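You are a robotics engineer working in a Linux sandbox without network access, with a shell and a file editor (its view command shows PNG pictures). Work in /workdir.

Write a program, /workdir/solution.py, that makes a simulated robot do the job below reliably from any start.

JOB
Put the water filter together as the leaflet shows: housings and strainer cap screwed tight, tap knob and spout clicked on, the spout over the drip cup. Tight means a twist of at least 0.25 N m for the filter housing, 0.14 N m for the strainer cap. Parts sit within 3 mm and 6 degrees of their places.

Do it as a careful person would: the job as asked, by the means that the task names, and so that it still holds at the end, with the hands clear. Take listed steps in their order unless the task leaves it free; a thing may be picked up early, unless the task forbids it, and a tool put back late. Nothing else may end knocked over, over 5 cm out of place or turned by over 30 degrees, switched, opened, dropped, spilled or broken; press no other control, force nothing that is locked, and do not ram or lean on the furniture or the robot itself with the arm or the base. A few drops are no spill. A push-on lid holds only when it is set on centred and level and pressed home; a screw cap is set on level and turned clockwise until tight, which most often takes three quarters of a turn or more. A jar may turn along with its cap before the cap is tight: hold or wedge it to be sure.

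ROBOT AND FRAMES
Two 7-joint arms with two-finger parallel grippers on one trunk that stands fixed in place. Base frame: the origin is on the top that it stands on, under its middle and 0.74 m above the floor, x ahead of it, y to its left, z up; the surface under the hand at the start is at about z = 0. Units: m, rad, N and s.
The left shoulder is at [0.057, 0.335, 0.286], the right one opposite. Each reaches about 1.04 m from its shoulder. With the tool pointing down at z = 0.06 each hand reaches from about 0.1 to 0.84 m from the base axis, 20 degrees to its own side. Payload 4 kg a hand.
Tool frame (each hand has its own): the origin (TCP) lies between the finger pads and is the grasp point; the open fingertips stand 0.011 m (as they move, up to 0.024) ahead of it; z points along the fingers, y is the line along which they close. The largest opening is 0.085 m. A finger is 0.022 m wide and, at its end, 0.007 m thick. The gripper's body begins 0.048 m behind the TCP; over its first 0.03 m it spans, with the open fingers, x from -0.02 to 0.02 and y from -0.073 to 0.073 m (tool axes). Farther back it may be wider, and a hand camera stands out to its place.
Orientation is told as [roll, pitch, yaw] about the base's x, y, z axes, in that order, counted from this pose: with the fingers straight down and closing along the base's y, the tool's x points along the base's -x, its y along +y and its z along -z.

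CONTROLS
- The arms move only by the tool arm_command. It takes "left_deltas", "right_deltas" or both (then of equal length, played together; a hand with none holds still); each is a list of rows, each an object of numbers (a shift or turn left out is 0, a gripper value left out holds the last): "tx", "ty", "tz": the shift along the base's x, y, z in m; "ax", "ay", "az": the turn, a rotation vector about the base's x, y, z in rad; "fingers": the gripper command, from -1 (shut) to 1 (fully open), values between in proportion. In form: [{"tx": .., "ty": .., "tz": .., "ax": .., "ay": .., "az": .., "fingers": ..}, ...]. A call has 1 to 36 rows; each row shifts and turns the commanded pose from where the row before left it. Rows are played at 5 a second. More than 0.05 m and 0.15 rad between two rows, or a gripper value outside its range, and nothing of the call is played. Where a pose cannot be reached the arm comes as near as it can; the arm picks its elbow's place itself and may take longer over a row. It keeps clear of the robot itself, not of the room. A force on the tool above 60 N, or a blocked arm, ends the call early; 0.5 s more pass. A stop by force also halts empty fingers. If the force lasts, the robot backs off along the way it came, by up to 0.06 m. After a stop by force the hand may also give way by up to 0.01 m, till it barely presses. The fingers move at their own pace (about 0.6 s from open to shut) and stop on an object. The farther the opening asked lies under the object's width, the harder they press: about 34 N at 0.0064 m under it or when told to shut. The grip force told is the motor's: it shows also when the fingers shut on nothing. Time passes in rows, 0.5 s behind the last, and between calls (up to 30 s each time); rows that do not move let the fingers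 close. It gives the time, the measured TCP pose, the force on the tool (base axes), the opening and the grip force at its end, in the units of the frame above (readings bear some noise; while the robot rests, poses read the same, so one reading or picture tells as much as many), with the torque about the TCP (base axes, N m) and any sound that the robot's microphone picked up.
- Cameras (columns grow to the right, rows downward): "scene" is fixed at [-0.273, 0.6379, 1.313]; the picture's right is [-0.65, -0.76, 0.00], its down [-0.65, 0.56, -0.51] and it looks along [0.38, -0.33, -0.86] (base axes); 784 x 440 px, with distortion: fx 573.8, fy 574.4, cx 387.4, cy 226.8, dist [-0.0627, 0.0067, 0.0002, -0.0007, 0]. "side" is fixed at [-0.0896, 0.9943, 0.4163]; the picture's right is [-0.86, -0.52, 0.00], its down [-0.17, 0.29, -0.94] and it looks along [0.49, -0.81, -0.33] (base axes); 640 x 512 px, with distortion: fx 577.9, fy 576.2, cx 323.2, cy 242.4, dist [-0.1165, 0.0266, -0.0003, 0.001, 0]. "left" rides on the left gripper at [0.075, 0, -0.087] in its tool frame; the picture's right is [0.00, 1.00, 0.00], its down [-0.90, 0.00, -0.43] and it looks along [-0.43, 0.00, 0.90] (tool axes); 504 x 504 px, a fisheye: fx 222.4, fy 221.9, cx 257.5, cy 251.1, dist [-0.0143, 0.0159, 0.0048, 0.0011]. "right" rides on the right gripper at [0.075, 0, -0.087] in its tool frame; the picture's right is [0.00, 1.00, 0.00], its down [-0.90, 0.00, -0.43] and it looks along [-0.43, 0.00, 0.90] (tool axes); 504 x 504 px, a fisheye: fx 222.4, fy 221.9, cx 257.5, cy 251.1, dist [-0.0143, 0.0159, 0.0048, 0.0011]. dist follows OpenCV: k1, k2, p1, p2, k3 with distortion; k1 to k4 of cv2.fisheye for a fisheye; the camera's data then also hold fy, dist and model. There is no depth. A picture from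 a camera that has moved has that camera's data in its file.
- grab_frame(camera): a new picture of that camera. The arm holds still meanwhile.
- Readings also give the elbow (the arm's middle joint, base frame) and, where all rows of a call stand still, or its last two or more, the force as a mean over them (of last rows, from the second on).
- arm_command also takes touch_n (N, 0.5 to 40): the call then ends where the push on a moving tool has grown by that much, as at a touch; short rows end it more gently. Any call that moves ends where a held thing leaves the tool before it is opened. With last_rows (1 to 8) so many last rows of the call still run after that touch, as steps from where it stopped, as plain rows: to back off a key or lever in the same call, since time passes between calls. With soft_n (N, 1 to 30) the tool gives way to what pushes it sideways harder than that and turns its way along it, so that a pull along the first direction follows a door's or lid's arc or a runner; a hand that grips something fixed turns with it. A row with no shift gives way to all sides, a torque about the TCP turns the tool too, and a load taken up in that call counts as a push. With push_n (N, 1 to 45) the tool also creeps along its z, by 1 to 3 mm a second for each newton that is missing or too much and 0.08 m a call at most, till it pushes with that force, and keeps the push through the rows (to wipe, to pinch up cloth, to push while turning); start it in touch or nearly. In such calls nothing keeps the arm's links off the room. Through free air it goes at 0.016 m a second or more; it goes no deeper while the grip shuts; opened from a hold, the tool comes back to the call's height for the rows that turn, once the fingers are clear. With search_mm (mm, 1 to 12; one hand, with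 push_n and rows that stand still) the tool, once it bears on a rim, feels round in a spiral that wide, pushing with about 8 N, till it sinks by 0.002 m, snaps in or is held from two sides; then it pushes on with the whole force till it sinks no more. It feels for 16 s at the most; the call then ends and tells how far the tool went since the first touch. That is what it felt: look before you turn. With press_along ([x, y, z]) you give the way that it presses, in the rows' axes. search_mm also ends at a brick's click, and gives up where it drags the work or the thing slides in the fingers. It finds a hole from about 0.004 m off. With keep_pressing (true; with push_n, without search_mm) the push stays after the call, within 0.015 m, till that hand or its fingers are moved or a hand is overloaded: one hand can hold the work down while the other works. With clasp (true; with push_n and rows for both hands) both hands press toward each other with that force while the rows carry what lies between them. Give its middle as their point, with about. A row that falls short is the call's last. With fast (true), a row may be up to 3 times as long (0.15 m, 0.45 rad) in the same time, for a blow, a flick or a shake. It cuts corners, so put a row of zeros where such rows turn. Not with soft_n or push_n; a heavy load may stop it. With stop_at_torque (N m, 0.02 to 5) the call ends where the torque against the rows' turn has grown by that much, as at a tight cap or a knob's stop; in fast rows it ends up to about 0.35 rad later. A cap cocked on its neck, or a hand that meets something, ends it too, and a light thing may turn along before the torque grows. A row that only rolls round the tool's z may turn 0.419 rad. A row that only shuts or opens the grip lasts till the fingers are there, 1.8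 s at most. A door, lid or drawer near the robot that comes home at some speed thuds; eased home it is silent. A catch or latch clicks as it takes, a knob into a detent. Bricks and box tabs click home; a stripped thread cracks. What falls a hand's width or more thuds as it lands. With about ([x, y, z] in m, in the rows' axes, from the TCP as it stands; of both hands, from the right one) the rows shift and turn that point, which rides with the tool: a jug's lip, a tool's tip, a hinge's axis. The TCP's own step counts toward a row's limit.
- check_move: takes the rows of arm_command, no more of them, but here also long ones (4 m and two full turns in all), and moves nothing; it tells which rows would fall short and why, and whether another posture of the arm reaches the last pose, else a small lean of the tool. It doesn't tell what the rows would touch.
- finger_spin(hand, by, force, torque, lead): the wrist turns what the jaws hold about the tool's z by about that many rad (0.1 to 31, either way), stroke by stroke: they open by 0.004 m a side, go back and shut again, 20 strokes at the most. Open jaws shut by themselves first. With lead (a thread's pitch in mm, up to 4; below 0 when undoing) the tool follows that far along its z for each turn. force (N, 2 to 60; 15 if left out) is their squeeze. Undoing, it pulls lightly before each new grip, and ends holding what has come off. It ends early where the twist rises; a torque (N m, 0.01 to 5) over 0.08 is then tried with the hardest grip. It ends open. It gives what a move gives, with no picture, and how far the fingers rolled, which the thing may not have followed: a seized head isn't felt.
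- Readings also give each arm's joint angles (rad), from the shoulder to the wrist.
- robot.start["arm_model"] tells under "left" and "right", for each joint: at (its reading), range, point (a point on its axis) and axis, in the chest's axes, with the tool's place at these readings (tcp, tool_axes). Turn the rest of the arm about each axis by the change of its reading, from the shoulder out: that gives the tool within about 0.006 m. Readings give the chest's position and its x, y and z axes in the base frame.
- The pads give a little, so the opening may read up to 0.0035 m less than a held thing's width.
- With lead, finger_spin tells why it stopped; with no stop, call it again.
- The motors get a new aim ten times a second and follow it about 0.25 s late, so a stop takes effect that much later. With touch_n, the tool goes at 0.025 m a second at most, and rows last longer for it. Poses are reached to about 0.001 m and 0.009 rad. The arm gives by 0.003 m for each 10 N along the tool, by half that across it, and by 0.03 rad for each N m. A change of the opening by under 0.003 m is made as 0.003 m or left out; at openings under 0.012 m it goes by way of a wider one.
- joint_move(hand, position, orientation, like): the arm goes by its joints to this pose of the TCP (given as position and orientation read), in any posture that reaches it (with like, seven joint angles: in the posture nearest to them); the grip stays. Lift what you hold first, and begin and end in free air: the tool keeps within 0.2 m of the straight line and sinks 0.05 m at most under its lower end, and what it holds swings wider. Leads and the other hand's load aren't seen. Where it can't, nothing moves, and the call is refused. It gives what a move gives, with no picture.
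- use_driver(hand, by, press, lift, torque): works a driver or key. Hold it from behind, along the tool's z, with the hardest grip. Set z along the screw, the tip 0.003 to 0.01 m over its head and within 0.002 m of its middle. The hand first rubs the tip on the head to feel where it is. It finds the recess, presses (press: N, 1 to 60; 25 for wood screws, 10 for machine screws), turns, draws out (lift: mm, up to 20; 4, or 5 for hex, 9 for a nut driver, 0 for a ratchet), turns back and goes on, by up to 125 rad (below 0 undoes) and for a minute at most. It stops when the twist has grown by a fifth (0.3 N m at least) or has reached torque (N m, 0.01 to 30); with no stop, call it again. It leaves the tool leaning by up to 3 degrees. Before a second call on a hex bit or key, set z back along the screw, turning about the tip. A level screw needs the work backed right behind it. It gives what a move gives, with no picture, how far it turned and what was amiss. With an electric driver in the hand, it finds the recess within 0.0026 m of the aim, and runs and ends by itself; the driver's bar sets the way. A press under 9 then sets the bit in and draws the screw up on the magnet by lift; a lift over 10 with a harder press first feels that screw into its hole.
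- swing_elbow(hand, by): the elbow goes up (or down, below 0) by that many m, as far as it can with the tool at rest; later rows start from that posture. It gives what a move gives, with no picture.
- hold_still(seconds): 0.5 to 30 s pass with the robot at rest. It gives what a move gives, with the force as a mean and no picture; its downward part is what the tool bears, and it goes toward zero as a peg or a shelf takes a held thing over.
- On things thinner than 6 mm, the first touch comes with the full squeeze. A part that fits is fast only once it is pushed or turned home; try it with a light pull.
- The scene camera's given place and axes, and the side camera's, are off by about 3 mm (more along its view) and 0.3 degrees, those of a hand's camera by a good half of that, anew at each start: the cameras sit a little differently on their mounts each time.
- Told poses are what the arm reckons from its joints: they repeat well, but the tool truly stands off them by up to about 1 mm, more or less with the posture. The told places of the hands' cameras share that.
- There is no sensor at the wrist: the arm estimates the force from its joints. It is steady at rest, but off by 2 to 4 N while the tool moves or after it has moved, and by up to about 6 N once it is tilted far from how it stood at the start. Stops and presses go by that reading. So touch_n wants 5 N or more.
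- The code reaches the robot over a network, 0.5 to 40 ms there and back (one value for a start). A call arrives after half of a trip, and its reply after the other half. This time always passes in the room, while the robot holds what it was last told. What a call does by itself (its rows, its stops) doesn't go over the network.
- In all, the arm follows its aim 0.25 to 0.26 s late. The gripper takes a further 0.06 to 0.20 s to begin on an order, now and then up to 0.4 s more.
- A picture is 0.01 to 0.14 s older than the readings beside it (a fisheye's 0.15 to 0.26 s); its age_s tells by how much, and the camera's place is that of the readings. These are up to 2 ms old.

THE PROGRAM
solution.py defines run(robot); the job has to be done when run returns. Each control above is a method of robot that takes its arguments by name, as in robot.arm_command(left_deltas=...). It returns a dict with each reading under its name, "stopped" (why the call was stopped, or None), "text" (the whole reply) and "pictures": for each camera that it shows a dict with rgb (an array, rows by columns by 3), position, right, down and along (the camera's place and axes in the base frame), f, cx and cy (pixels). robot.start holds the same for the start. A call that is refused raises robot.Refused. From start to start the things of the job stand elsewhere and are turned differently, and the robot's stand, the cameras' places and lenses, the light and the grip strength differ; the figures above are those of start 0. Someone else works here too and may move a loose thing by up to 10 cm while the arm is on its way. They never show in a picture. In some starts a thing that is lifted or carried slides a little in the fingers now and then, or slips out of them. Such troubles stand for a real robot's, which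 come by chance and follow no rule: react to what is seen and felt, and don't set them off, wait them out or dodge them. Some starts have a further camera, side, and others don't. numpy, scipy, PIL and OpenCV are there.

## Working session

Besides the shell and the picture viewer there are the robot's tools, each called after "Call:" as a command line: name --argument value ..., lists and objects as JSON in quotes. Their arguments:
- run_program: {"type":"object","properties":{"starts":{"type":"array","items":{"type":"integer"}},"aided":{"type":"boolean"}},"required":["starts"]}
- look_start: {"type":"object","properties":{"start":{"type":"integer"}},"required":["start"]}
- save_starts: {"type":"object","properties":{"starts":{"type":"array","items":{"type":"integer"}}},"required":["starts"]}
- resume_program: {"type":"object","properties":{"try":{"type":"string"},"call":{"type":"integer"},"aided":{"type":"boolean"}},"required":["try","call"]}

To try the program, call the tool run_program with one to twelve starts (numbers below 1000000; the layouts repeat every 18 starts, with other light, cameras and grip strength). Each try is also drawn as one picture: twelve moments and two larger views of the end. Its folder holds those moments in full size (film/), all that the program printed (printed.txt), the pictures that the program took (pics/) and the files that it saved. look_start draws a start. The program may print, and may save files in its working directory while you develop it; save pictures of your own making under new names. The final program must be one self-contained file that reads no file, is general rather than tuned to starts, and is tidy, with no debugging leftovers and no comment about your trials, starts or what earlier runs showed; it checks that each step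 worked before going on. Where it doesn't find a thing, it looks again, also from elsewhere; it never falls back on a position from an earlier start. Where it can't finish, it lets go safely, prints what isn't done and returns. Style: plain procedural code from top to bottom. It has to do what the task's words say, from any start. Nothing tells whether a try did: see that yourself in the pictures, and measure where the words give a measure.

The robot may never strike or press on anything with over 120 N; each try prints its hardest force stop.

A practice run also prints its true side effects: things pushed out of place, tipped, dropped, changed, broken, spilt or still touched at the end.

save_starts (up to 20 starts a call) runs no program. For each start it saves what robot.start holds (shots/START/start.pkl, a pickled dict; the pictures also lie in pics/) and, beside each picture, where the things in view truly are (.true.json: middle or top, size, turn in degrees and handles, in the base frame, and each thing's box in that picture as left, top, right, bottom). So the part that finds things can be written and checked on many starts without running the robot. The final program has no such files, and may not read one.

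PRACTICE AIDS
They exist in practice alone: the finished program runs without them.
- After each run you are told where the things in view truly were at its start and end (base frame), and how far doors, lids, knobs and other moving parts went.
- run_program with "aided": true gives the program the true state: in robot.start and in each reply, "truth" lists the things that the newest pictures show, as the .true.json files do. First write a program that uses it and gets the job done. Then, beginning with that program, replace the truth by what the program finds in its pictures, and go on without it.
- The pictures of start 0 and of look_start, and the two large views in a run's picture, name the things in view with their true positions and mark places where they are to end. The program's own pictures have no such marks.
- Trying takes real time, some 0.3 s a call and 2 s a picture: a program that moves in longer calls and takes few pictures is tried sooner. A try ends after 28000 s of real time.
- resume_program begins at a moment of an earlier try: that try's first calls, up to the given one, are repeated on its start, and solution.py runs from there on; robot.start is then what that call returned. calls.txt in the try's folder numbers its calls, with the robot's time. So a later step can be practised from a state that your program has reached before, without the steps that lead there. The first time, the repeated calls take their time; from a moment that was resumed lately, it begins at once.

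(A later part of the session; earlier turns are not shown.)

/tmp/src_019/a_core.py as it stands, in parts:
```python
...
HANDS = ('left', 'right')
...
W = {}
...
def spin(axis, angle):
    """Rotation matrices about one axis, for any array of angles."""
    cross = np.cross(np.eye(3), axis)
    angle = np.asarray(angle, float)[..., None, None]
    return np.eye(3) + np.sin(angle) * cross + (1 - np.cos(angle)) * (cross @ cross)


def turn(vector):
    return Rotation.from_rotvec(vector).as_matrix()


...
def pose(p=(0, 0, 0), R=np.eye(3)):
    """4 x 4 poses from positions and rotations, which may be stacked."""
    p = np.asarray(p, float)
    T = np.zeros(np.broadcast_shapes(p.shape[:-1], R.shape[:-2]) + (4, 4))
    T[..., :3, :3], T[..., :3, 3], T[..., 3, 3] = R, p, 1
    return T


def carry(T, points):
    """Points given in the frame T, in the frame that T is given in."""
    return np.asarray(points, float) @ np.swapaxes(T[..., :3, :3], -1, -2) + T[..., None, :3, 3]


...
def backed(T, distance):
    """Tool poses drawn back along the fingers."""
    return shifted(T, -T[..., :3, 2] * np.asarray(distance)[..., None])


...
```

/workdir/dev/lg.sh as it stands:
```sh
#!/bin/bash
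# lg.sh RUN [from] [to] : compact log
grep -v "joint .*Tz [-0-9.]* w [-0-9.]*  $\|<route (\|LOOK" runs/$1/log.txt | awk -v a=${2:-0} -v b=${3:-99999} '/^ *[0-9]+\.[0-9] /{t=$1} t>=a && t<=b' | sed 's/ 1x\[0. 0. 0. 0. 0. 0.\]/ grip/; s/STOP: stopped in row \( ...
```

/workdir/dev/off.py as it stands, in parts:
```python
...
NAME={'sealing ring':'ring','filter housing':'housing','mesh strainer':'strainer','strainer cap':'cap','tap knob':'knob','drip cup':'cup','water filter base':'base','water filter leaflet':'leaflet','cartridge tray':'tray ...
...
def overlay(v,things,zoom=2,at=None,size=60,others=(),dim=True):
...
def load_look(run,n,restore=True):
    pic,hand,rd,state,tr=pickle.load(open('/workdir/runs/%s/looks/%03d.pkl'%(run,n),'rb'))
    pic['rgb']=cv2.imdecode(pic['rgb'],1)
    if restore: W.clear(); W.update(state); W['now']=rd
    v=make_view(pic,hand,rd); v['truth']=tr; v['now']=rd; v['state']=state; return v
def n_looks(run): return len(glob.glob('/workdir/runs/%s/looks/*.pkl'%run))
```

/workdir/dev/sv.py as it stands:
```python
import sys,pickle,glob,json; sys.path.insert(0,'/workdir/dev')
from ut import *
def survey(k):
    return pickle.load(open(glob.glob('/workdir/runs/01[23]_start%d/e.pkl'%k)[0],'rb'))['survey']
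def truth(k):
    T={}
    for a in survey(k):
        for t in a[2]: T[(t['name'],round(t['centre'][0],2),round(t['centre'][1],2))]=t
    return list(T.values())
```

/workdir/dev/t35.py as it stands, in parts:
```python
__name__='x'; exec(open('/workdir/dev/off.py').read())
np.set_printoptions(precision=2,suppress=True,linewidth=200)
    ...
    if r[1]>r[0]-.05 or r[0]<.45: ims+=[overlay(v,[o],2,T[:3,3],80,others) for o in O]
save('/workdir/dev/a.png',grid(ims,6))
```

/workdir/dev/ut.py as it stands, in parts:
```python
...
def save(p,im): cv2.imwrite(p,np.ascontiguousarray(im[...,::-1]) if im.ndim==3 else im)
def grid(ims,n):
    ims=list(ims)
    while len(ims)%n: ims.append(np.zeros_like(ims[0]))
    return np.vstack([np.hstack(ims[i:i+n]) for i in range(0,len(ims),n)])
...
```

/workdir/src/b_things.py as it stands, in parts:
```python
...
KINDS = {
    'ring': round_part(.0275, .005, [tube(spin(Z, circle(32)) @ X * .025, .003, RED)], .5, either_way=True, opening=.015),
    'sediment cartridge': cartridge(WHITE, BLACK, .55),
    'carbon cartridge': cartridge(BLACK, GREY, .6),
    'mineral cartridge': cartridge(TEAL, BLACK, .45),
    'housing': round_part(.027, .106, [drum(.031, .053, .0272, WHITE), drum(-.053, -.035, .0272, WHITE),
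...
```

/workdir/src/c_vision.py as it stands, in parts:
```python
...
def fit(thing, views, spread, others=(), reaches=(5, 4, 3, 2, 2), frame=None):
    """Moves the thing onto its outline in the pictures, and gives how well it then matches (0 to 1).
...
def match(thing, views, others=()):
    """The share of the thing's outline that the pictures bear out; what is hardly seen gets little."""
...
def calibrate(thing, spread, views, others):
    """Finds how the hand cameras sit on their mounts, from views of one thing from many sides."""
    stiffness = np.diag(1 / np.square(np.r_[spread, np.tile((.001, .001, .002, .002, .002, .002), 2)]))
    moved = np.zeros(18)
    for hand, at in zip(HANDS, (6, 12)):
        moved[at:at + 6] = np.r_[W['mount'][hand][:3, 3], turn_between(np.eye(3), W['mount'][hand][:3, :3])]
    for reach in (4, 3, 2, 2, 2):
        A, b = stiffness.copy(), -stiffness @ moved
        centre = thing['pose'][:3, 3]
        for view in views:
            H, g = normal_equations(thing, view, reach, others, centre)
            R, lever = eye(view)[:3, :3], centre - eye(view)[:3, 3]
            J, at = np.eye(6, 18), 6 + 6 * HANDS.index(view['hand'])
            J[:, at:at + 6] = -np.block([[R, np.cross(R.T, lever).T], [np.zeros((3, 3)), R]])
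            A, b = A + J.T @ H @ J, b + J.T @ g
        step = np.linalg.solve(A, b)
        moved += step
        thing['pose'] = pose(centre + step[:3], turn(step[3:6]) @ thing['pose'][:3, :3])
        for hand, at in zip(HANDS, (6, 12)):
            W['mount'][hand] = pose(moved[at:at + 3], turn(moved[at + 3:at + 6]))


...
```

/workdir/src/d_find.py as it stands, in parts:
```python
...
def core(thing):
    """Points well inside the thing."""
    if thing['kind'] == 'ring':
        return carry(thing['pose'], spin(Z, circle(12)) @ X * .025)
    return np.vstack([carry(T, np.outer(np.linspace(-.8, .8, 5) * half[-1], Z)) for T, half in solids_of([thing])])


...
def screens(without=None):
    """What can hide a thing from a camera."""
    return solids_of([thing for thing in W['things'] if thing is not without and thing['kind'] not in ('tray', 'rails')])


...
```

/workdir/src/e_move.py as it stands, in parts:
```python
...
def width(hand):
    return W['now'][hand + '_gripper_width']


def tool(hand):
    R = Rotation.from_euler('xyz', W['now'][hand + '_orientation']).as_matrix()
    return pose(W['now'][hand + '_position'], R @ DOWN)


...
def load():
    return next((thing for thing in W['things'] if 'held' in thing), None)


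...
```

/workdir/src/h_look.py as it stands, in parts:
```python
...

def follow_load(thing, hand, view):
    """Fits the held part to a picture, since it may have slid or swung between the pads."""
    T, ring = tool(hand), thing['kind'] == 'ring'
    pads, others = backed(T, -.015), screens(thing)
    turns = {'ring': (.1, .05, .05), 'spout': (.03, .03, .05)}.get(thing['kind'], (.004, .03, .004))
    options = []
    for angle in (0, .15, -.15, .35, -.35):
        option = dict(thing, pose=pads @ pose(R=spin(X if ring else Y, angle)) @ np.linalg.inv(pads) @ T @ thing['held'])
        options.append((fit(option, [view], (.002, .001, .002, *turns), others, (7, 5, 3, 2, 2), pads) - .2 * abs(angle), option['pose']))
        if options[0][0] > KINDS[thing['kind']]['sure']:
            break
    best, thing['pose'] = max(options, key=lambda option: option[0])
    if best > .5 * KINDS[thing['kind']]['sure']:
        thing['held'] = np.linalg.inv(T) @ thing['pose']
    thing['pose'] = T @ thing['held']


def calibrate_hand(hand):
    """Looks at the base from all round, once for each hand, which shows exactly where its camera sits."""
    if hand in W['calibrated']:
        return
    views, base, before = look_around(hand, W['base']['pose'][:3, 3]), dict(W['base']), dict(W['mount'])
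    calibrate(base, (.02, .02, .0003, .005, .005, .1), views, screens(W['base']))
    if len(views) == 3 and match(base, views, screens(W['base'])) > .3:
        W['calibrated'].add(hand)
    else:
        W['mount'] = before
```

```bash
cd /workdir && cat > dev/t36.py <<'E'
# overlay of held part before/after follow_load:  t36.py RUN:n ...
__name__='x'; exec(open('/workdir/dev/off.py').read())
ims=[]
for a in sys.argv[1:]:
    run,n=a.split(':'); v=load_look(run,int(n)); h=load(); T0=tool(v['hand'])@h['held']; o=screens(h)
    a=dict(h,pose=T0); m0=match(a,[v],o); follow_load(h,v['hand'],v); m1=match(h,[v],o)
    at=carry(T0,[(0,0,-.01)])[0]
    for t,m in ((a,m0),(h,m1)):
        im=overlay(v,[t],3,at,65,o,False); cv2.putText(im,'%s %.2f'%(n,m),(2,14),0,.5,(255,255,0)); ims.append(im)
save('/workdir/dev/a.png',grid(ims,4))
E
python dev/t36.py 021_start1:42 021_start1:43; grep -n "follow_load" runs/021_start9/log.txt | grep carb | head -20
```

```text
391: 442.8   <follow_load None carb@[ 306. -209.  197.] err [ 4.  -1.7 14.8] tilt 2.2/1 m0.16 
400: 452.3   <follow_load None carb@[ 303. -206.  195.] err [ 5.1 -1.4 12.3] tilt 1.6/4 m0.17 
405: 458.3   <follow_load None carb@[ 299. -206.  114.] err [ 1.3 -0.2 12.7] tilt 8.1/2 m0.14 
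418: 488.0   <follow_load None carb@[ 302. -210.  195.] err [2.3 4.8 5.3] tilt 9.7/8 m0.34 
424: 497.6   <follow_load None carb@[ 305. -208.  198.] err [ 1.3 -2.7  6.9] tilt 3.0/6 m0.61 
429: 503.6   <follow_load None carb@[ 304. -209.  110.] err [ 2.4 -5.7  7. ] tilt 3.3/3 m0.30 
443: 531.3   <follow_load None carb@[ 303. -202.  196.] err [-0.2 -3.   4.3] tilt 3.5/2 m0.74 
448: 537.3   <follow_load None carb@[ 304. -210.  113.] err [ 0.7 -5.7  5.8] tilt 3.1/1 m0.29 
465: 565.4    <follow_load None carb@[578. 156. 197.] err [ 3.5 -0.9  3.6] tilt 2.4/1 m0.75 
469: 572.7    <follow_load None carb@[580. 155.  75.] err [ 2.9 -0.4  3.2] tilt 0.2/1 m0.79 
588: 716.2   <follow_load None carb@[ 301. -209.  197.] err [-0.5 -0.7 -0.3] tilt 0.4/179 m0.79 
593: 722.3   <follow_load None carb@[ 302. -205.  112.] err [-1.5  1.7 -1.2] tilt 1.4/179 m0.23 
```

View /workdir/dev/a.png

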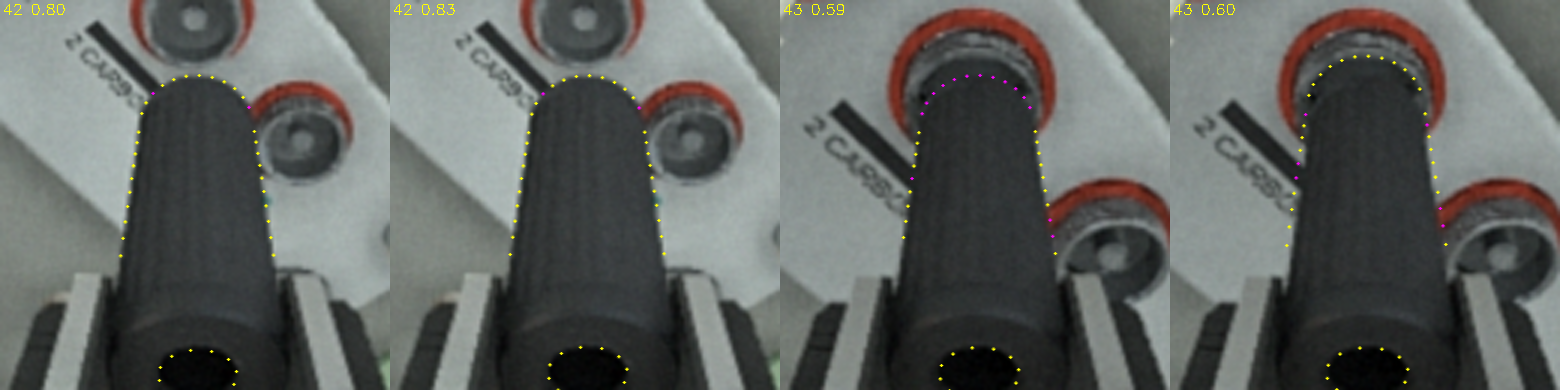

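```bash
cd /workdir && cat > dev/t37.py <<'E'
# all follow_load looks -> /tmp/loads.pkl ; prints those with large prior error
__name__='x'; exec(open('/workdir/dev/off.py').read())
import re
np.set_printoptions(precision=1,suppress=True,linewidth=200)
D=[]
for run in sorted(r.split('/')[-1] for r in glob.glob('/workdir/runs/0[12][1-9]_start*')):
    if not n_looks(run) or run<'019': continue
    L=open('/workdir/runs/%s/log.txt'%run).read()
    for m in re.finditer(r'LOOK (\d+) (.)\n.*<follow_load None (\w+)@.*err (\[.*?\]).* m([\d.]+)',L):
        n=int(m.group(1)); pic,hand,rd,state,tr=pickle.load(open('/workdir/runs/%s/looks/%03d.pkl'%(run,n),'rb'))
        W.clear(); W.update(state); W['now']=rd; h=load(); T0=tool(hand)@h['held']
        c=carry(T0,[(-.037,0,.068)])[0] if h['kind']=='spout' else T0[:3,3]
        same=[t for t in tr if NAME.get(t['name'],t['name'])==h['kind']]
        if not same: continue
        t=min(same,key=lambda t:np.linalg.norm(c-t['centre'])); e=(c-t['centre'])*1000
        D.append((run,n,h['kind'],t))
        if np.linalg.norm(e)>4 and h['kind']!='spout': print(run[1:3]+run[9:],n,h['kind'][:4],'prior',e,'tilt %.0f/%d'%(np.degrees(np.arccos(min(1,abs(T0[2,2])))),t['tilt']),'after',m.group(4),m.group(5),'tool',tool(hand)[:3,2],'w %.1f'%(1000*width(hand)))
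pickle.dump(D,open('/tmp/loads.pkl','wb')); print(len(D))
E
python dev/t37.py; cat /tmp/t2.txt
```

```text
190 56 ring prior [ 0.8  2.7 -5.7] tilt 0/13 after [-1.3  2.  -0.2] 0.80 tool [-0.1  0.4 -0.9] w 7.6
1912 75 carb prior [0.4 0.6 4.2] tilt 0/1 after [2.3 2.9 6.1] 0.69 tool [ 0.  0. -1.] w 33.5
1915 40 sedi prior [-0.7 -0.2  5. ] tilt 0/1 after [ 1.9 -0.3  4.9] 0.17 tool [ 0. -0. -1.] w 33.6
1915 41 sedi prior [ 1.8 -0.4  4.7] tilt 0/1 after [2.5 0.3 2.8] 0.18 tool [-0. -0. -1.] w 33.6
1915 66 hous prior [ 5.8  3.5 -0.2] tilt 0/9 after [ 5.6  3.9 -0.1] 0.26 tool [-0.7 -0.4 -0.6] w 52.8
1915 67 hous prior [ 5.5  4.7 -0.8] tilt 0/9 after [ 5.1  4.4 -0.5] 0.27 tool [-0.7 -0.4 -0.6] w 52.8
1915 68 hous prior [ 3.   4.6 -0.2] tilt 0/9 after [ 3.3  4.6 -0. ] 0.22 tool [-0.5 -0.6 -0.6] w 52.8
1915 69 hous prior [ 3.3  5.3 -0.1] tilt 0/7 after [ 3.   5.  -0.3] 0.25 tool [-0.5 -0.6 -0.6] w 52.8
1915 93 cap prior [ 1.9 -0.9 -3.9] tilt 0/3 after [ 2.2 -1.1 -2. ] 0.60 tool [ 0.3 -0.2 -0.9] w 35.6
1915 99 cap prior [ 2.6 -1.5 -4.4] tilt 0/5 after [ 2.1 -1.2 -2.1] 0.48 tool [ 0.3 -0.1 -1. ] w 35.6
192 91 hous prior [-0.4  0.1  7.7] tilt 90/83 after [1.6 1.1 4.6] 0.09 tool [-0. -0. -1.] w 52.8
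192 92 hous prior [1.7 0.9 3.9] tilt 90/85 after [1.7 1.3 3.9] 0.07 tool [-0. -0. -1.] w 52.8
195 69 hous prior [-6.  -0.3 -0.9] tilt 0/10 after [-5.5 -0.3 -1.1] 0.27 tool [ 0.8  0.  -0.6] w 53.6
210 54 hous prior [-2.6  3.  -2.2] tilt 0/1 after [-3.1  3.1 -2.2] 0.33 tool [-0.6  0.5 -0.6] w 53.2
210 73 hous prior [3.7 1.8 0. ] tilt 0/179 after [2.1 1.2 0.3] 0.53 tool [ 0.7  0.3 -0.6] w 52.9
211 44 carb prior [ 3.6  4.6 -1.7] tilt 0/2 after [0.9 1.3 0.7] 0.81 tool [-0.1 -0.2 -1. ] w 33.1
211 46 carb prior [3.4 3.8 1.6] tilt 0/1 after [0.7 1.7 1.8] 0.76 tool [-0.1 -0.2 -1. ] w 32.8
211 49 carb prior [0.4 3.8 3. ] tilt 0/3 after [0.3 3.  2.4] 0.73 tool [-0.  -0.3 -1. ] w 32.4
211 53 carb prior [2.  4.4 0.5] tilt 0/2 after [0.4 1.3 1.4] 0.74 tool [-0. -0. -1.] w 32.8
211 85 stra prior [ 1.   1.2 -4.3] tilt 0/179 after [ 3.   2.2 -2.6] 0.21 tool [ 0.7  0.1 -0.7] w 16.7
211 86 stra prior [ 3.3  2.1 -2.1] tilt 0/172 after [ 2.4  2.3 -2.1] 0.16 tool [ 0.6  0.1 -0.8] w 16.7
212 32 ring prior [-0.8 -1.3 -4.5] tilt 0/10 after [-1.1 -0.2 -0. ] 0.81 tool [-0.1 -0.2 -1. ] w 7.6
212 72 mine prior [ 0.2 -4.5  0.4] tilt 0/173 after [ 0.  -0.2 -0.5] 0.60 tool [-0.   0.8 -0.6] w 32.7
214 58 sedi prior [3.  3.6 7.6] tilt 0/1 after [4.8 4.8 4.8] 0.69 tool [-0. -0. -1.] w 32.8
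214 59 sedi prior [4.9 4.7 4.7] tilt 0/1 after [4.7 5.1 5.3] 0.64 tool [ 0.  0. -1.] w 32.8
214 60 sedi prior [2.7 4.6 3.3] tilt 0/3 after [4.5 5.6 4.9] 0.65 tool [ 0.  0. -1.] w 32.8
214 61 sedi prior [4.4 5.5 4.6] tilt 0/1 after [4.4 5.5 4.7] 0.62 tool [-0. -0. -1.] w 32.8
214 65 carb prior [3.2 3.3 1.3] tilt 0/1 after [5.8 6.  3.9] 0.67 tool [ 0.  0. -1.] w 33.2
214 68 mine prior [3.7 2.2 0.3] tilt 0/1 after [3.6 2.  1.1] 0.66 tool [-0.  0. -1.] w 32.8
214 69 mine prior [3.7 2.1 0.4] tilt 0/1 after [3.4 2.3 0.7] 0.58 tool [-0.  0. -1.] w 32.8
214 85 hous prior [ 4.4  1.3 -1.4] tilt 0/1 after [ 4.2  1.6 -1.3] 0.57 tool [-0.6 -0.  -0.8] w 53.6
214 91 hous prior [1.3 3.  3.2] tilt 90/92 after [1.5 3.  2.7] 0.49 tool [ 0.2  0.3 -1. ] w 52.7
214 98 hous prior [ 7.4 -3.4 -2. ] tilt 0/9 after [ 4.4 -0.9 -0.7] 0.24 tool [-0.6  0.3 -0.7] w 53.6
214 99 hous prior [ 4.8 -0.7 -0.7] tilt 0/0 after [ 5.  -0.4 -0.8] 0.56 tool [-0.5  0.3 -0.8] w 53.6
214 119 knob prior [-1.8  4.2 -0.4] tilt 0/1 after [-1.3  4.2 -0.2] 0.67 tool [ 0.2 -0.3 -0.9] w 31.5
214 120 knob prior [-1.6  4.8 -0.6] tilt 0/1 after [-1.6  4.7 -0.3] 0.64 tool [ 0.2 -0.3 -0.9] w 31.5
214 125 cup prior [ 4.  -0.2 -0.5] tilt 0/1 after [ 4.2 -0.2 -0.5] 0.52 tool [-0.4  0.2 -0.9] w 46.4
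219 33 ring prior [-0.4 -3.  -4.7] tilt 0/11 after [-0.1 -1.2 -1.5] 0.73 tool [-0.1 -0.2 -1. ] w 7.3
219 42 carb prior [ 0.1 -1.2 15.8] tilt 0/1 after [ 4.  -1.7 14.8] 0.16 tool [-0.1  0.1 -1. ] w 32.7
219 43 carb prior [ 5.6 -1.3 14.5] tilt 0/4 after [ 5.1 -1.4 12.3] 0.17 tool [-0.2  0.1 -1. ] w 32.7
219 44 carb prior [ 5.1 -1.2 13.2] tilt 0/2 after [ 1.3 -0.2 12.7] 0.14 tool [-0.2  0.1 -1. ] w 32.7
219 45 carb prior [3.2 9.2 7.9] tilt 0/8 after [2.3 4.8 5.3] 0.34 tool [-0. -0. -1.] w 32.7
219 46 carb prior [-0.3 -1.6  6.6] tilt 0/6 after [ 1.3 -2.7  6.9] 0.61 tool [ 0.  -0.1 -1. ] w 32.7
219 47 carb prior [ 1.3 -2.9  6.9] tilt 0/3 after [ 2.4 -5.7  7. ] 0.30 tool [ 0.  -0.1 -1. ] w 32.7
219 48 carb prior [ 0.5 -7.5  5.6] tilt 0/2 after [-0.2 -3.   4.3] 0.74 tool [-0. -0. -1.] w 32.7
219 49 carb prior [ 0.4 -3.   4.6] tilt 0/1 after [ 0.7 -5.7  5.8] 0.29 tool [-0.  -0.1 -1. ] w 32.7
219 50 carb prior [ 5.9 -1.5  4.8] tilt 0/1 after [ 3.5 -0.9  3.6] 0.75 tool [ 0. -0. -1.] w 32.7
219 51 carb prior [ 3.1 -0.4  3.2] tilt 0/1 after [ 2.9 -0.4  3.2] 0.79 tool [ 0.1 -0.  -1. ] w 32.7
219 94 hous prior [-1.5  0.1  5. ] tilt 90/85 after [-1.5  0.1  5. ] 0.16 tool [ 0.1  0.1 -1. ] w 53.1
219 95 hous prior [-0.9  0.6  5.2] tilt 90/85 after [ 0.9 -1.1 -2.1] 0.17 tool [ 0.1  0.1 -1. ] w 53.1
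219 116 hous prior [ 6.7 -1.9 -4.3] tilt 0/6 after [ 6.4 -2.1 -5.4] 0.62 tool [ 0.7 -0.1 -0.7] w 53.5
386
#0 34s missing [] trays 2
#1 33s missing [] trays 2
#2 31s missing [] trays 2
#3 32s missing [] trays 2
#4 31s FLIP missing [] trays 2
#5 31s missing [] trays 2
```

```bash
cd /workdir && cat > dev/t38.py <<'E'
# follow_load benchmark: t38.py KINDS(4 letters, comma) [threshold]
__name__='x'; exec(open('/workdir/dev/off.py').read())
np.set_printoptions(precision=1,suppress=True,linewidth=200)
K=sys.argv[1].split(','); TH=float(sys.argv[2]) if len(sys.argv)>2 else 3
def errs(T,t,kind):
    c=carry(T,[(-.037,0,.068)])[0] if kind=='spout' else T[:3,3]
    tt=min(t['tilt'],180-t['tilt']); tl=np.degrees(np.arccos(min(1,abs(T[2,2]))))
    e=(c-t['centre'])*1000
    return e,tl,tt,np.linalg.norm(e[:2])+.3*abs(e[2])+abs(tl-tt)*KINDS[kind]['half']*17
ims=[]; S=[]; t0=time.process_time()
for run,n,kind,t in pickle.load(open('/tmp/loads.pkl','rb')):
    if kind[:4] not in K or (run=='021_start4' and not 'all' in sys.argv): continue
    v=load_look(run,n); h=load(); T0=tool(v['hand'])@h['held']; o=screens(h)
    a=dict(h,pose=T0); m0=match(a,[v],o); follow_load(h,v['hand'],v); m1=match(h,[v],o)
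    e0,e1=errs(T0,t,kind),errs(h['pose'],t,kind); S.append((e0[3],e1[3]))
    if e1[3]>TH:
        print(run[1:3]+run[9:],n,kind[:4],'prior',e0[0],'%.0f/%d m%.2f E%.1f'%(e0[1],e0[2],m0,e0[3]),'-> ',e1[0],'%.1f m%.2f E%.1f'%(e1[1],m1,e1[3]))
        im=overlay(v,[h],2,carry(T0,[(0,0,-.0)])[0],95,o,False); cv2.putText(im,'%s %s %.2f E%.1f'%(run[1:3]+run[9:],n,m1,e1[3]),(2,14),0,.5,(255,255,0)); ims.append((e1[3],im))
S=np.array(S); print(len(S),'mean',S.mean(0),'>3',(S>3).sum(0),'>5',(S>5).sum(0),'%.2f s each'%((time.process_time()-t0)/len(S)))
if ims: save('/workdir/dev/a.png',grid([im for _,im in sorted(ims,key=lambda x:-x[0])[:12]],4))
E
python dev/t38.py hous 3.5
```

```text
1912 123 hous prior [ 1.2 -1.4  1.4] 90/88 m0.32 E4.0 ->  [ 2.  -0.7  1.3] 89.3 m0.39 E3.7
1912 124 hous prior [ 1.7 -1.2 -0.2] 90/88 m0.43 E3.8 ->  [ 1.5 -0.6  1.9] 89.5 m0.51 E3.6
1912 127 hous prior [-2.9 -1.6 -0. ] 0/5 m0.43 E7.7 ->  [-3.  -1.4  1. ] 1.0 m0.59 E7.2
1915 65 hous prior [ 2.2  2.  -1.5] 0/2 m0.26 E5.1 ->  [1.2 1.9 0.4] 0.2 m0.60 E3.9
1915 66 hous prior [ 5.8  3.5 -0.2] 0/9 m0.61 E14.7 ->  [ 5.8  4.  -0. ] 0.4 m0.65 E14.8
1915 67 hous prior [ 5.5  4.7 -0.8] 0/9 m0.60 E15.3 ->  [ 5.2  4.5 -0.4] 0.3 m0.65 E14.8
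1915 68 hous prior [ 3.   4.6 -0.2] 0/9 m0.34 E13.4 ->  [ 3.1  4.4 -0.1] 1.3 m0.46 E12.3
1915 69 hous prior [ 3.3  5.3 -0.1] 0/7 m0.50 E12.5 ->  [ 3.   4.9 -0.2] 0.3 m0.53 E11.9
192 92 hous prior [1.7 0.9 3.9] 90/85 m0.39 E7.5 ->  [ 1.7  0.3 -0.2] 83.1 m0.43 E3.5
192 95 hous prior [2.  0.1 2.9] 0/2 m0.35 E4.5 ->  [2.6 0.8 1.7] 0.7 m0.50 E4.3
192 96 hous prior [2.7 0.4 1.4] 0/2 m0.51 E4.5 ->  [3.4 1.4 0.1] 0.9 m0.51 E4.7
195 69 hous prior [-6.  -0.3 -0.9] 0/10 m0.63 E15.1 ->  [-6.1 -0.4 -1.2] 0.2 m0.64 E15.4
195 70 hous prior [-3.1  0.5 -0.9] 0/4 m0.60 E6.8 ->  [-3.   0.7 -0.3] 0.3 m0.61 E6.6
195 71 hous prior [ 1.8  0.4 -1.7] 0/2 m0.68 E4.1 ->  [ 1.6 -0.1 -1.9] 0.2 m0.73 E3.8
210 53 hous prior [-1.3  1.7 -2. ] 0/0 m0.33 E2.9 ->  [-2.6  3.2 -2.1] 0.4 m0.43 E5.1
210 54 hous prior [-2.6  3.  -2.2] 0/1 m0.37 E5.3 ->  [-3.1  3.1 -2.2] 0.6 m0.39 E5.4
210 63 hous prior [-0.4  2.4  0.8] 0/0 m0.30 E2.9 ->  [-1.   4.3 -1.7] 1.0 m0.51 E5.9
210 64 hous prior [-0.3  3.5 -1.5] 0/1 m0.45 E4.5 ->  [-0.6  4.  -1.9] 0.2 m0.49 E5.3
210 72 hous prior [2.  0.7 1. ] 0/4 m0.33 E5.9 ->  [ 3.3  1.3 -0.3] 2.4 m0.53 E5.0
219 93 hous prior [-1.4  0.6  3.3] 90/85 m0.11 E6.9 ->  [-1.6 -0.2  5.2] 89.7 m0.25 E7.4
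219 94 hous prior [-1.5  0.1  5. ] 90/85 m0.20 E7.5 ->  [-1.5  0.1  5. ] 90.0 m0.20 E7.5
219 95 hous prior [-0.9  0.6  5.2] 90/85 m0.25 E7.1 ->  [ 0.9 -1.1 -2.1] 81.3 m0.29 E5.4
219 96 hous prior [ 0.9 -1.8 -2.4] 90/86 m0.27 E6.3 ->  [ 1.6 -2.1 -2.9] 89.8 m0.32 E7.0
219 115 hous prior [ 1.1  0.8 -1.8] 0/1 m0.24 E2.7 ->  [ 7.2 -1.2 -2.8] 7.2 m0.51 E13.7
219 116 hous prior [ 6.7 -1.9 -4.3] 0/6 m0.54 E13.2 ->  [ 6.4 -2.1 -5.4] 0.3 m0.62 E13.4
118 mean [3.3 3.2] >3 [33 29] >5 [18 18] 0.05 s each
```

View /workdir/dev/a.png

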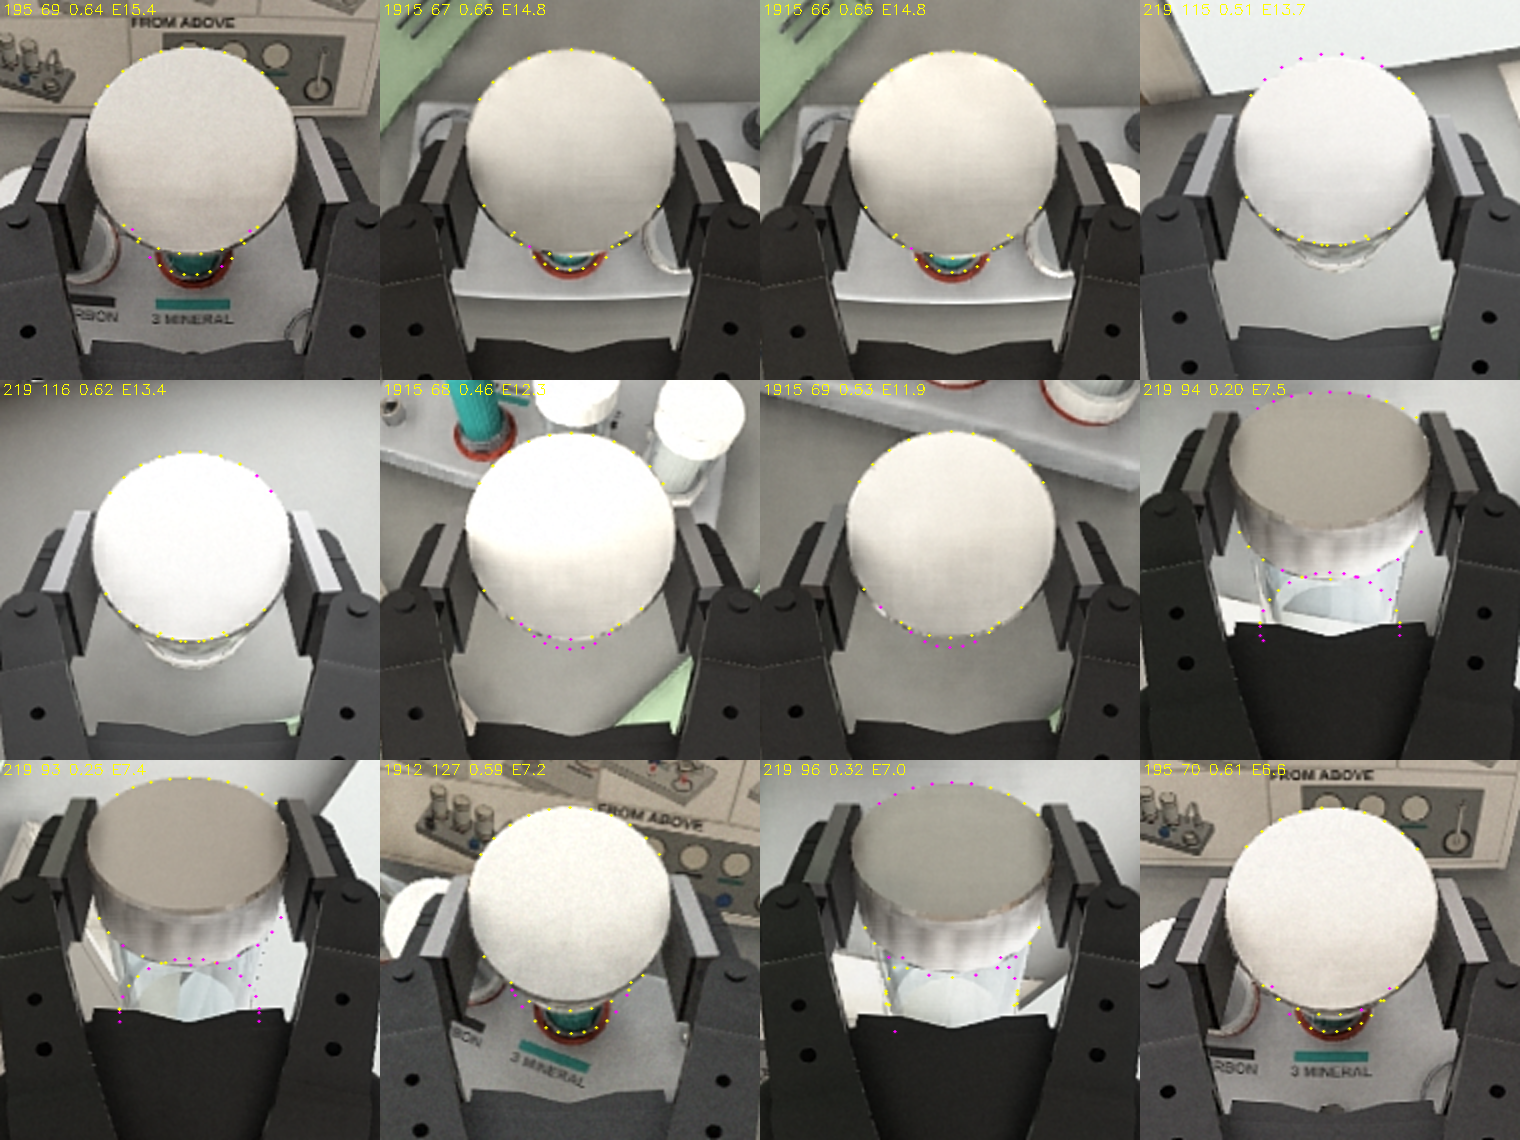

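```bash
cd /workdir && for k in ring sedi,carb,mine stra cap,knob,cup spou; do python dev/t38.py $k 99 | tail -1; done
python - <<'E'
import re
p='/workdir/src/h_look.py'; s=open(p).read()
a=s.index('def follow_load'); b=s.index('def calibrate_hand')
s=s[:a]+'''def follow_load(thing, hand, view):
    """Fits the held part to a picture. It may have slid or swung between the pads, but that has to show clearly."""
    T, kind = tool(hand), thing['kind']
    pads, others, sure = backed(T, -.015), screens(thing), KINDS[kind]['sure']
    turns = {'ring': (.1, .05, .05), 'spout': (.03, .03, .05)}.get(kind, (.004, .03, .004))
    thing['pose'] = T @ thing['held']
    options = [(max(.5 * sure, match(thing, [view], others)), thing['pose'])]
    for slide, angle in itertools.product((0 * Z, .007 * Z, .014 * Z, .006 * X, -.006 * X), (0, .15, -.15, .35, -.35)):
        slip = pads @ pose(slide, spin(X if kind == 'ring' else Y, angle)) @ np.linalg.inv(pads)
        seen = dict(thing, pose=slip @ thing['pose'])
        share = fit(seen, [view], (.002, .001, .002, *turns), others, (7, 5, 3, 2, 2), pads)
        moved = np.linalg.norm(core(seen) - core(thing), axis=1).max()
        options.append((share - .25 * moved / (moved + .008), seen['pose']))
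        if len(options) == 2 and share > 1.2 * sure:
            break
    thing['pose'] = max(options, key=lambda option: option[0])[1]
    thing['held'] = np.linalg.inv(T) @ thing['pose']


'''+s[b:]
open(p,'w').write(s)
E
echo; for k in ring sedi,carb,mine stra cap,knob,cup spou hous; do python dev/t38.py $k 99 | tail -1; done
```

```text
78 mean [1.7 1.2] >3 [5 0] >5 [1 0] 0.04 s each
94 mean [2.8 3.3] >3 [25 34] >5 [15 24] 0.04 s each
14 mean [1.8 2. ] >3 [2 2] >5 [1 2] 0.04 s each
38 mean [1.6 1.7] >3 [6 4] >5 [1 0] 0.04 s each
8 mean [2.6 3.1] >3 [3 4] >5 [0 1] 0.05 s each

78 mean [1.7 1.3] >3 [5 0] >5 [1 0] 0.04 s each
94 mean [2.8 2.5] >3 [25 25] >5 [15 12] 0.19 s each
14 mean [1.8 1.8] >3 [2 2] >5 [1 1] 0.07 s each
38 mean [1.6 1.7] >3 [6 5] >5 [1 0] 0.20 s each
8 mean [2.6 2.7] >3 [3 3] >5 [0 0] 0.22 s each
118 mean [3.3 3.3] >3 [33 32] >5 [18 21] 0.22 s each
```

```bash
cd /workdir && python dev/t38.py sedi,carb,mine 3.5
```

```text
1912 73 carb prior [-1.1 -0.3  2.2] 0/0 m0.55 E2.0 ->  [1.4 1.9 4.8] 2.0 m0.69 E5.4
1912 75 carb prior [0.4 0.6 4.2] 0/1 m0.57 E2.6 ->  [2.3 2.9 6.1] 2.0 m0.69 E6.3
1915 41 sedi prior [ 1.8 -0.4  4.7] 0/1 m0.41 E3.9 ->  [2.5 0.3 2.8] 1.7 m0.54 E3.8
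195 41 carb prior [-0.  -0.7  1.3] 0/0 m0.56 E1.3 ->  [ 0.6 -1.8  2.9] 1.6 m0.74 E4.1
210 43 carb prior [ 0.7  3.  -0.3] 0/1 m0.57 E3.8 ->  [ 0.1  3.4 -0.6] 0.8 m0.73 E3.7
210 44 carb prior [-0.4  2.8 -1.1] 0/1 m0.56 E3.7 ->  [ 0.4  4.3 -1.5] 3.2 m0.71 E6.6
211 46 carb prior [3.4 3.8 1.6] 0/1 m0.38 E6.3 ->  [0.7 1.7 1.8] 2.6 m0.76 E3.7
211 47 carb prior [1.2 1.6 1.7] 0/2 m0.57 E3.9 ->  [1.2 1.6 1.7] 0.2 m0.57 E3.9
211 48 carb prior [-0.3  1.6  2.6] 0/6 m0.45 E7.2 ->  [-0.5  2.2  1.4] 4.7 m0.75 E3.7
211 49 carb prior [0.4 3.8 3. ] 0/3 m0.67 E6.9 ->  [0.3 3.  2.4] 0.5 m0.73 E5.7
2112 47 carb prior [ 0.4 -0.1  1.5] 0/1 m0.58 E1.5 ->  [2.7 2.3 3.5] 2.0 m0.72 E5.4
212 41 carb prior [1.8 2.1 0.6] 0/1 m0.46 E3.7 ->  [2.6 1.4 1.3] 0.4 m0.79 E3.9
212 42 carb prior [2.8 1.2 0.5] 0/0 m0.47 E3.5 ->  [3.8 1.9 1.1] 9.6 m0.64 E12.3
212 72 mine prior [ 0.2 -4.5  0.4] 0/7 m0.28 E10.0 ->  [ 0.  -0.2 -0.5] 2.9 m0.60 E3.7
212 73 mine prior [-0.6 -0.  -0.4] 0/4 m0.47 E3.9 ->  [-0.5 -0.2  0.3] 0.2 m0.53 E3.7
218 47 carb prior [-0.5  0.8  0.1] 0/1 m0.49 E1.6 ->  [1.3 4.2 2.3] 2.5 m0.65 E6.2
219 44 carb prior [ 5.1 -1.2 13.2] 0/2 m0.28 E10.7 ->  [ 3.8 -1.1  4.5] 4.8 m0.60 E7.6
219 45 carb prior [3.2 9.2 7.9] 0/8 m0.05 E18.4 ->  [1.4 2.5 1.7] 8.9 m0.67 E4.1
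219 46 carb prior [-0.3 -1.6  6.6] 0/6 m0.41 E8.4 ->  [ 0.6 -1.3  3.8] 3.4 m0.73 E4.7
219 47 carb prior [ 1.3 -2.9  6.9] 0/3 m0.48 E7.6 ->  [ 1.8 -4.4  4.1] 4.0 m0.63 E6.8
219 48 carb prior [ 0.5 -7.5  5.6] 0/2 m0.30 E10.7 ->  [-0.2 -3.   4.3] 3.5 m0.74 E5.5
219 49 carb prior [ 0.4 -3.   4.6] 0/1 m0.57 E5.2 ->  [ 0.4 -3.   4.6] 0.1 m0.57 E5.2
219 50 carb prior [ 5.9 -1.5  4.8] 0/1 m0.47 E8.2 ->  [ 3.5 -0.9  3.6] 2.4 m0.75 E5.9
219 51 carb prior [ 3.1 -0.4  3.2] 0/1 m0.78 E4.7 ->  [ 2.9 -0.4  3.2] 0.2 m0.79 E4.5
94 mean [2.8 2.5] >3 [25 25] >5 [15 12] 0.19 s each
```

View /workdir/dev/a.png

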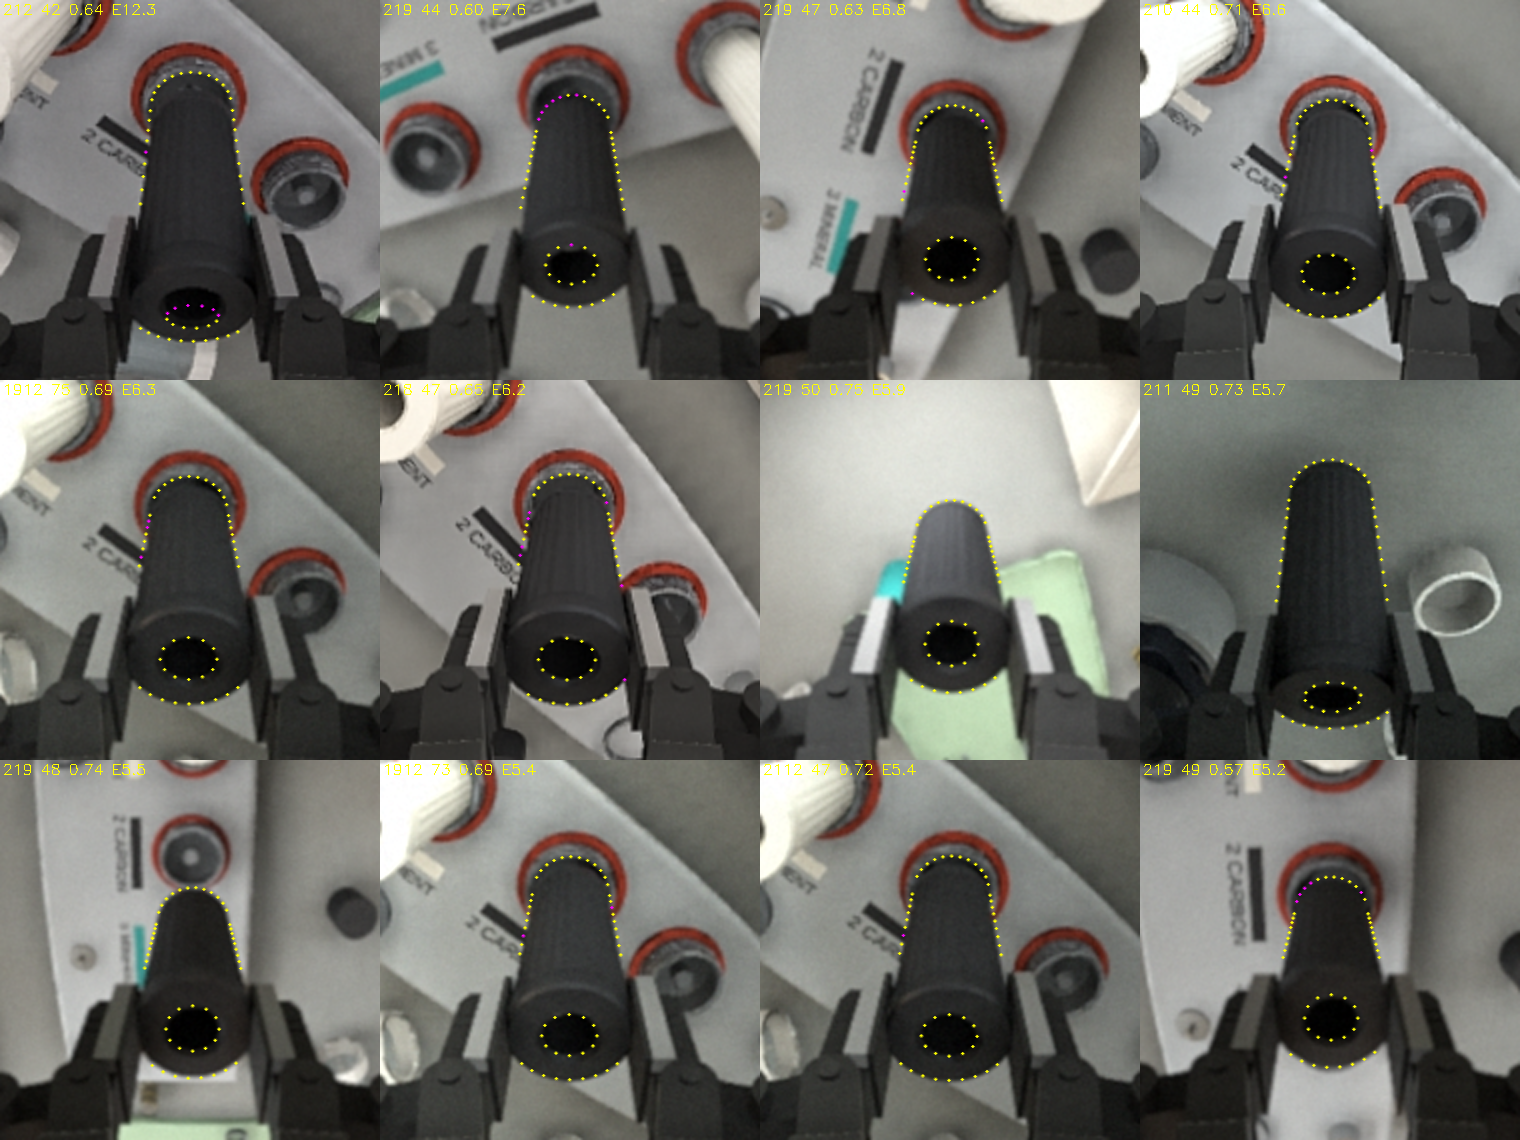

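```bash
cd /workdir && python - <<'E'
def sub(p,a,b,n=1):
    s=open('/workdir/src/'+p).read(); assert s.count(a)>=1,(p,a); assert n==0 or s.count(a)==n,(p,a,s.count(a)); open('/workdir/src/'+p,'w').write(s.replace(a,b))
open('/workdir/dev/ed.py','w').write('''def sub(p,a,b,n=1):
    s=open('/workdir/src/'+p).read(); assert s.count(a)>=1,(p,a); assert n==0 or s.count(a)==n,(p,a,s.count(a)); open('/workdir/src/'+p,'w').write(s.replace(a,b))
def redef(p,name,text):
    import re
    s=open('/workdir/src/'+p).read(); a=s.index('def %s('%name); m=re.search(r'\\n\\n\\n(?=\\S)',s[a:]); b=a+m.start() if m else len(s.rstrip())
    open('/workdir/src/'+p,'w').write(s[:a]+text.strip('\\n')+s[b:])
''')
sub('c_vision.py',"""        for hand, at in zip(HANDS, (6, 12)):
            W['mount'][hand] = pose(moved[at:at + 3], turn(moved[at + 3:at + 6]))""","""        for hand in {view['hand'] for view in views}:
            at = 6 + 6 * HANDS.index(hand)
            W['mount'][hand] = pose(moved[at:at + 3], turn(moved[at + 3:at + 6]))""")
sub('j_job.py',"""            follow_load(thing, hand, view)
""","""            thing['pose'] = tool(hand) @ thing['held']
            if height == lift or match(thing, [view], screens(thing)) < .7 * KINDS[thing['kind']]['sure']:
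                follow_load(thing, hand, view)
""")
E
W=170 dev/lg.sh 021_start8 | grep -n "advance\|drag\|survey\|find_again" | cut -c1-150 | sed -n 1,90p
```

```text
3: 3.3 >survey
16: 83.0 <survey None 
36: 83.0 >advance 0
70: 180.6 <advance True [cpu 4.5]
71: 180.6 >advance 0
90: 199.6 <advance True 
91: 199.6 >advance 1
124: 248.2 <advance True [cpu 3.1]
125: 248.2 >advance 1
144: 266.8 <advance True 
145: 266.8 >advance 2
154: 302.7 <advance True [cpu 1.9]
155: 302.7 >advance 2
187: 339.9 <advance True [cpu 1.6]
188: 339.9 >advance 2
207: 358.1 <advance True 
208: 358.1 >advance 3
216: 364.5 >find_again hous left
218: 387.7 <find_again None 
220: 387.7 <advance True [cpu 1.8]
221: 387.7 >advance 3
251: 423.2 <advance True [cpu 1.0]
252: 423.2 >advance 3
257: 424.3 <advance True 
258: 424.3 >advance 4
290: 471.1 <advance True 
291: 471.1 >advance 4
296: 472.1 <advance True 
297: 472.1 >advance 5
327: 509.8 <advance True 
328: 509.8 >advance 5
333: 510.8 <advance True 
334: 510.8 >advance 6
368: 567.0 <advance True [cpu 1.8]
369: 567.0 >advance 6
416: 668.9 <advance True 
417: 668.9 >advance 7
450: 729.7 <advance True [cpu 1.0]
451: 729.7 >advance 7
498: 829.1 <advance True 
499: 829.1 >advance 8
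501: 829.1 >drag hous
502: 829.1 <plan_drag (right,<[ 412.9 -388.2 85.5] 17deg>,[-0. 0. 0.]) 
516: 855.9 >find_again hous right
518: 875.3 <find_again None [cpu 2.0]
519: 875.3 <drag True [cpu 3.2]
520: 875.3 <advance True [cpu 3.3]
521: 875.3 >advance 8
523: 875.3 >drag hous
524: 875.3 <plan_drag (left,<[ 405. -381.3 81.9] 34deg>,[-0. 0. 0.]) 
540: 914.8 >find_again hous left
541: 914.8 >survey ()
551: 981.5 <survey None 
571: 981.5 <find_again None [cpu 7.3]
572: 981.5 <drag True [cpu 8.7]
573: 981.5 <advance True [cpu 8.9]
574: 981.5 >advance 8
585:1008.9 <advance True [cpu 6.5]
586:1008.9 >advance 8
595:1020.7 <advance True [cpu 1.2]
596:1020.7 >advance 8
607:1043.2 <advance True [cpu 6.6]
608:1043.2 >advance 8
617:1055.4 <advance True [cpu 1.2]
618:1055.4 >advance 8
629:1078.3 <advance True [cpu 6.5]
630:1078.3 >advance 8
641:1096.6 <advance True [cpu 1.3]
642:1096.6 >advance 8
653:1119.8 <advance True [cpu 6.8]
654:1119.8 >advance 8
663:1132.0 <advance True [cpu 1.2]
664:1132.0 >advance 8
675:1155.3 <advance True [cpu 6.7]
676:1155.3 >advance 8
685:1167.2 <advance True [cpu 1.3]
686:1167.2 >advance 8
697:1190.1 <advance True [cpu 6.7]
698:1190.1 >advance 8
707:1202.3 <advance True [cpu 1.2]
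708:1202.3 >advance 8
719:1226.2 <advance True [cpu 6.8]
720:1226.2 >advance 8
729:1239.0 <advance True [cpu 1.2]
730:1239.0 >advance 8
739:1257.3 <advance True [cpu 6.7]
740:1257.3 >advance 8
749:1270.3 <advance True [cpu 1.2]
750:1270.3 >advance 8
759:1288.5 <advance True [cpu 6.6]
```

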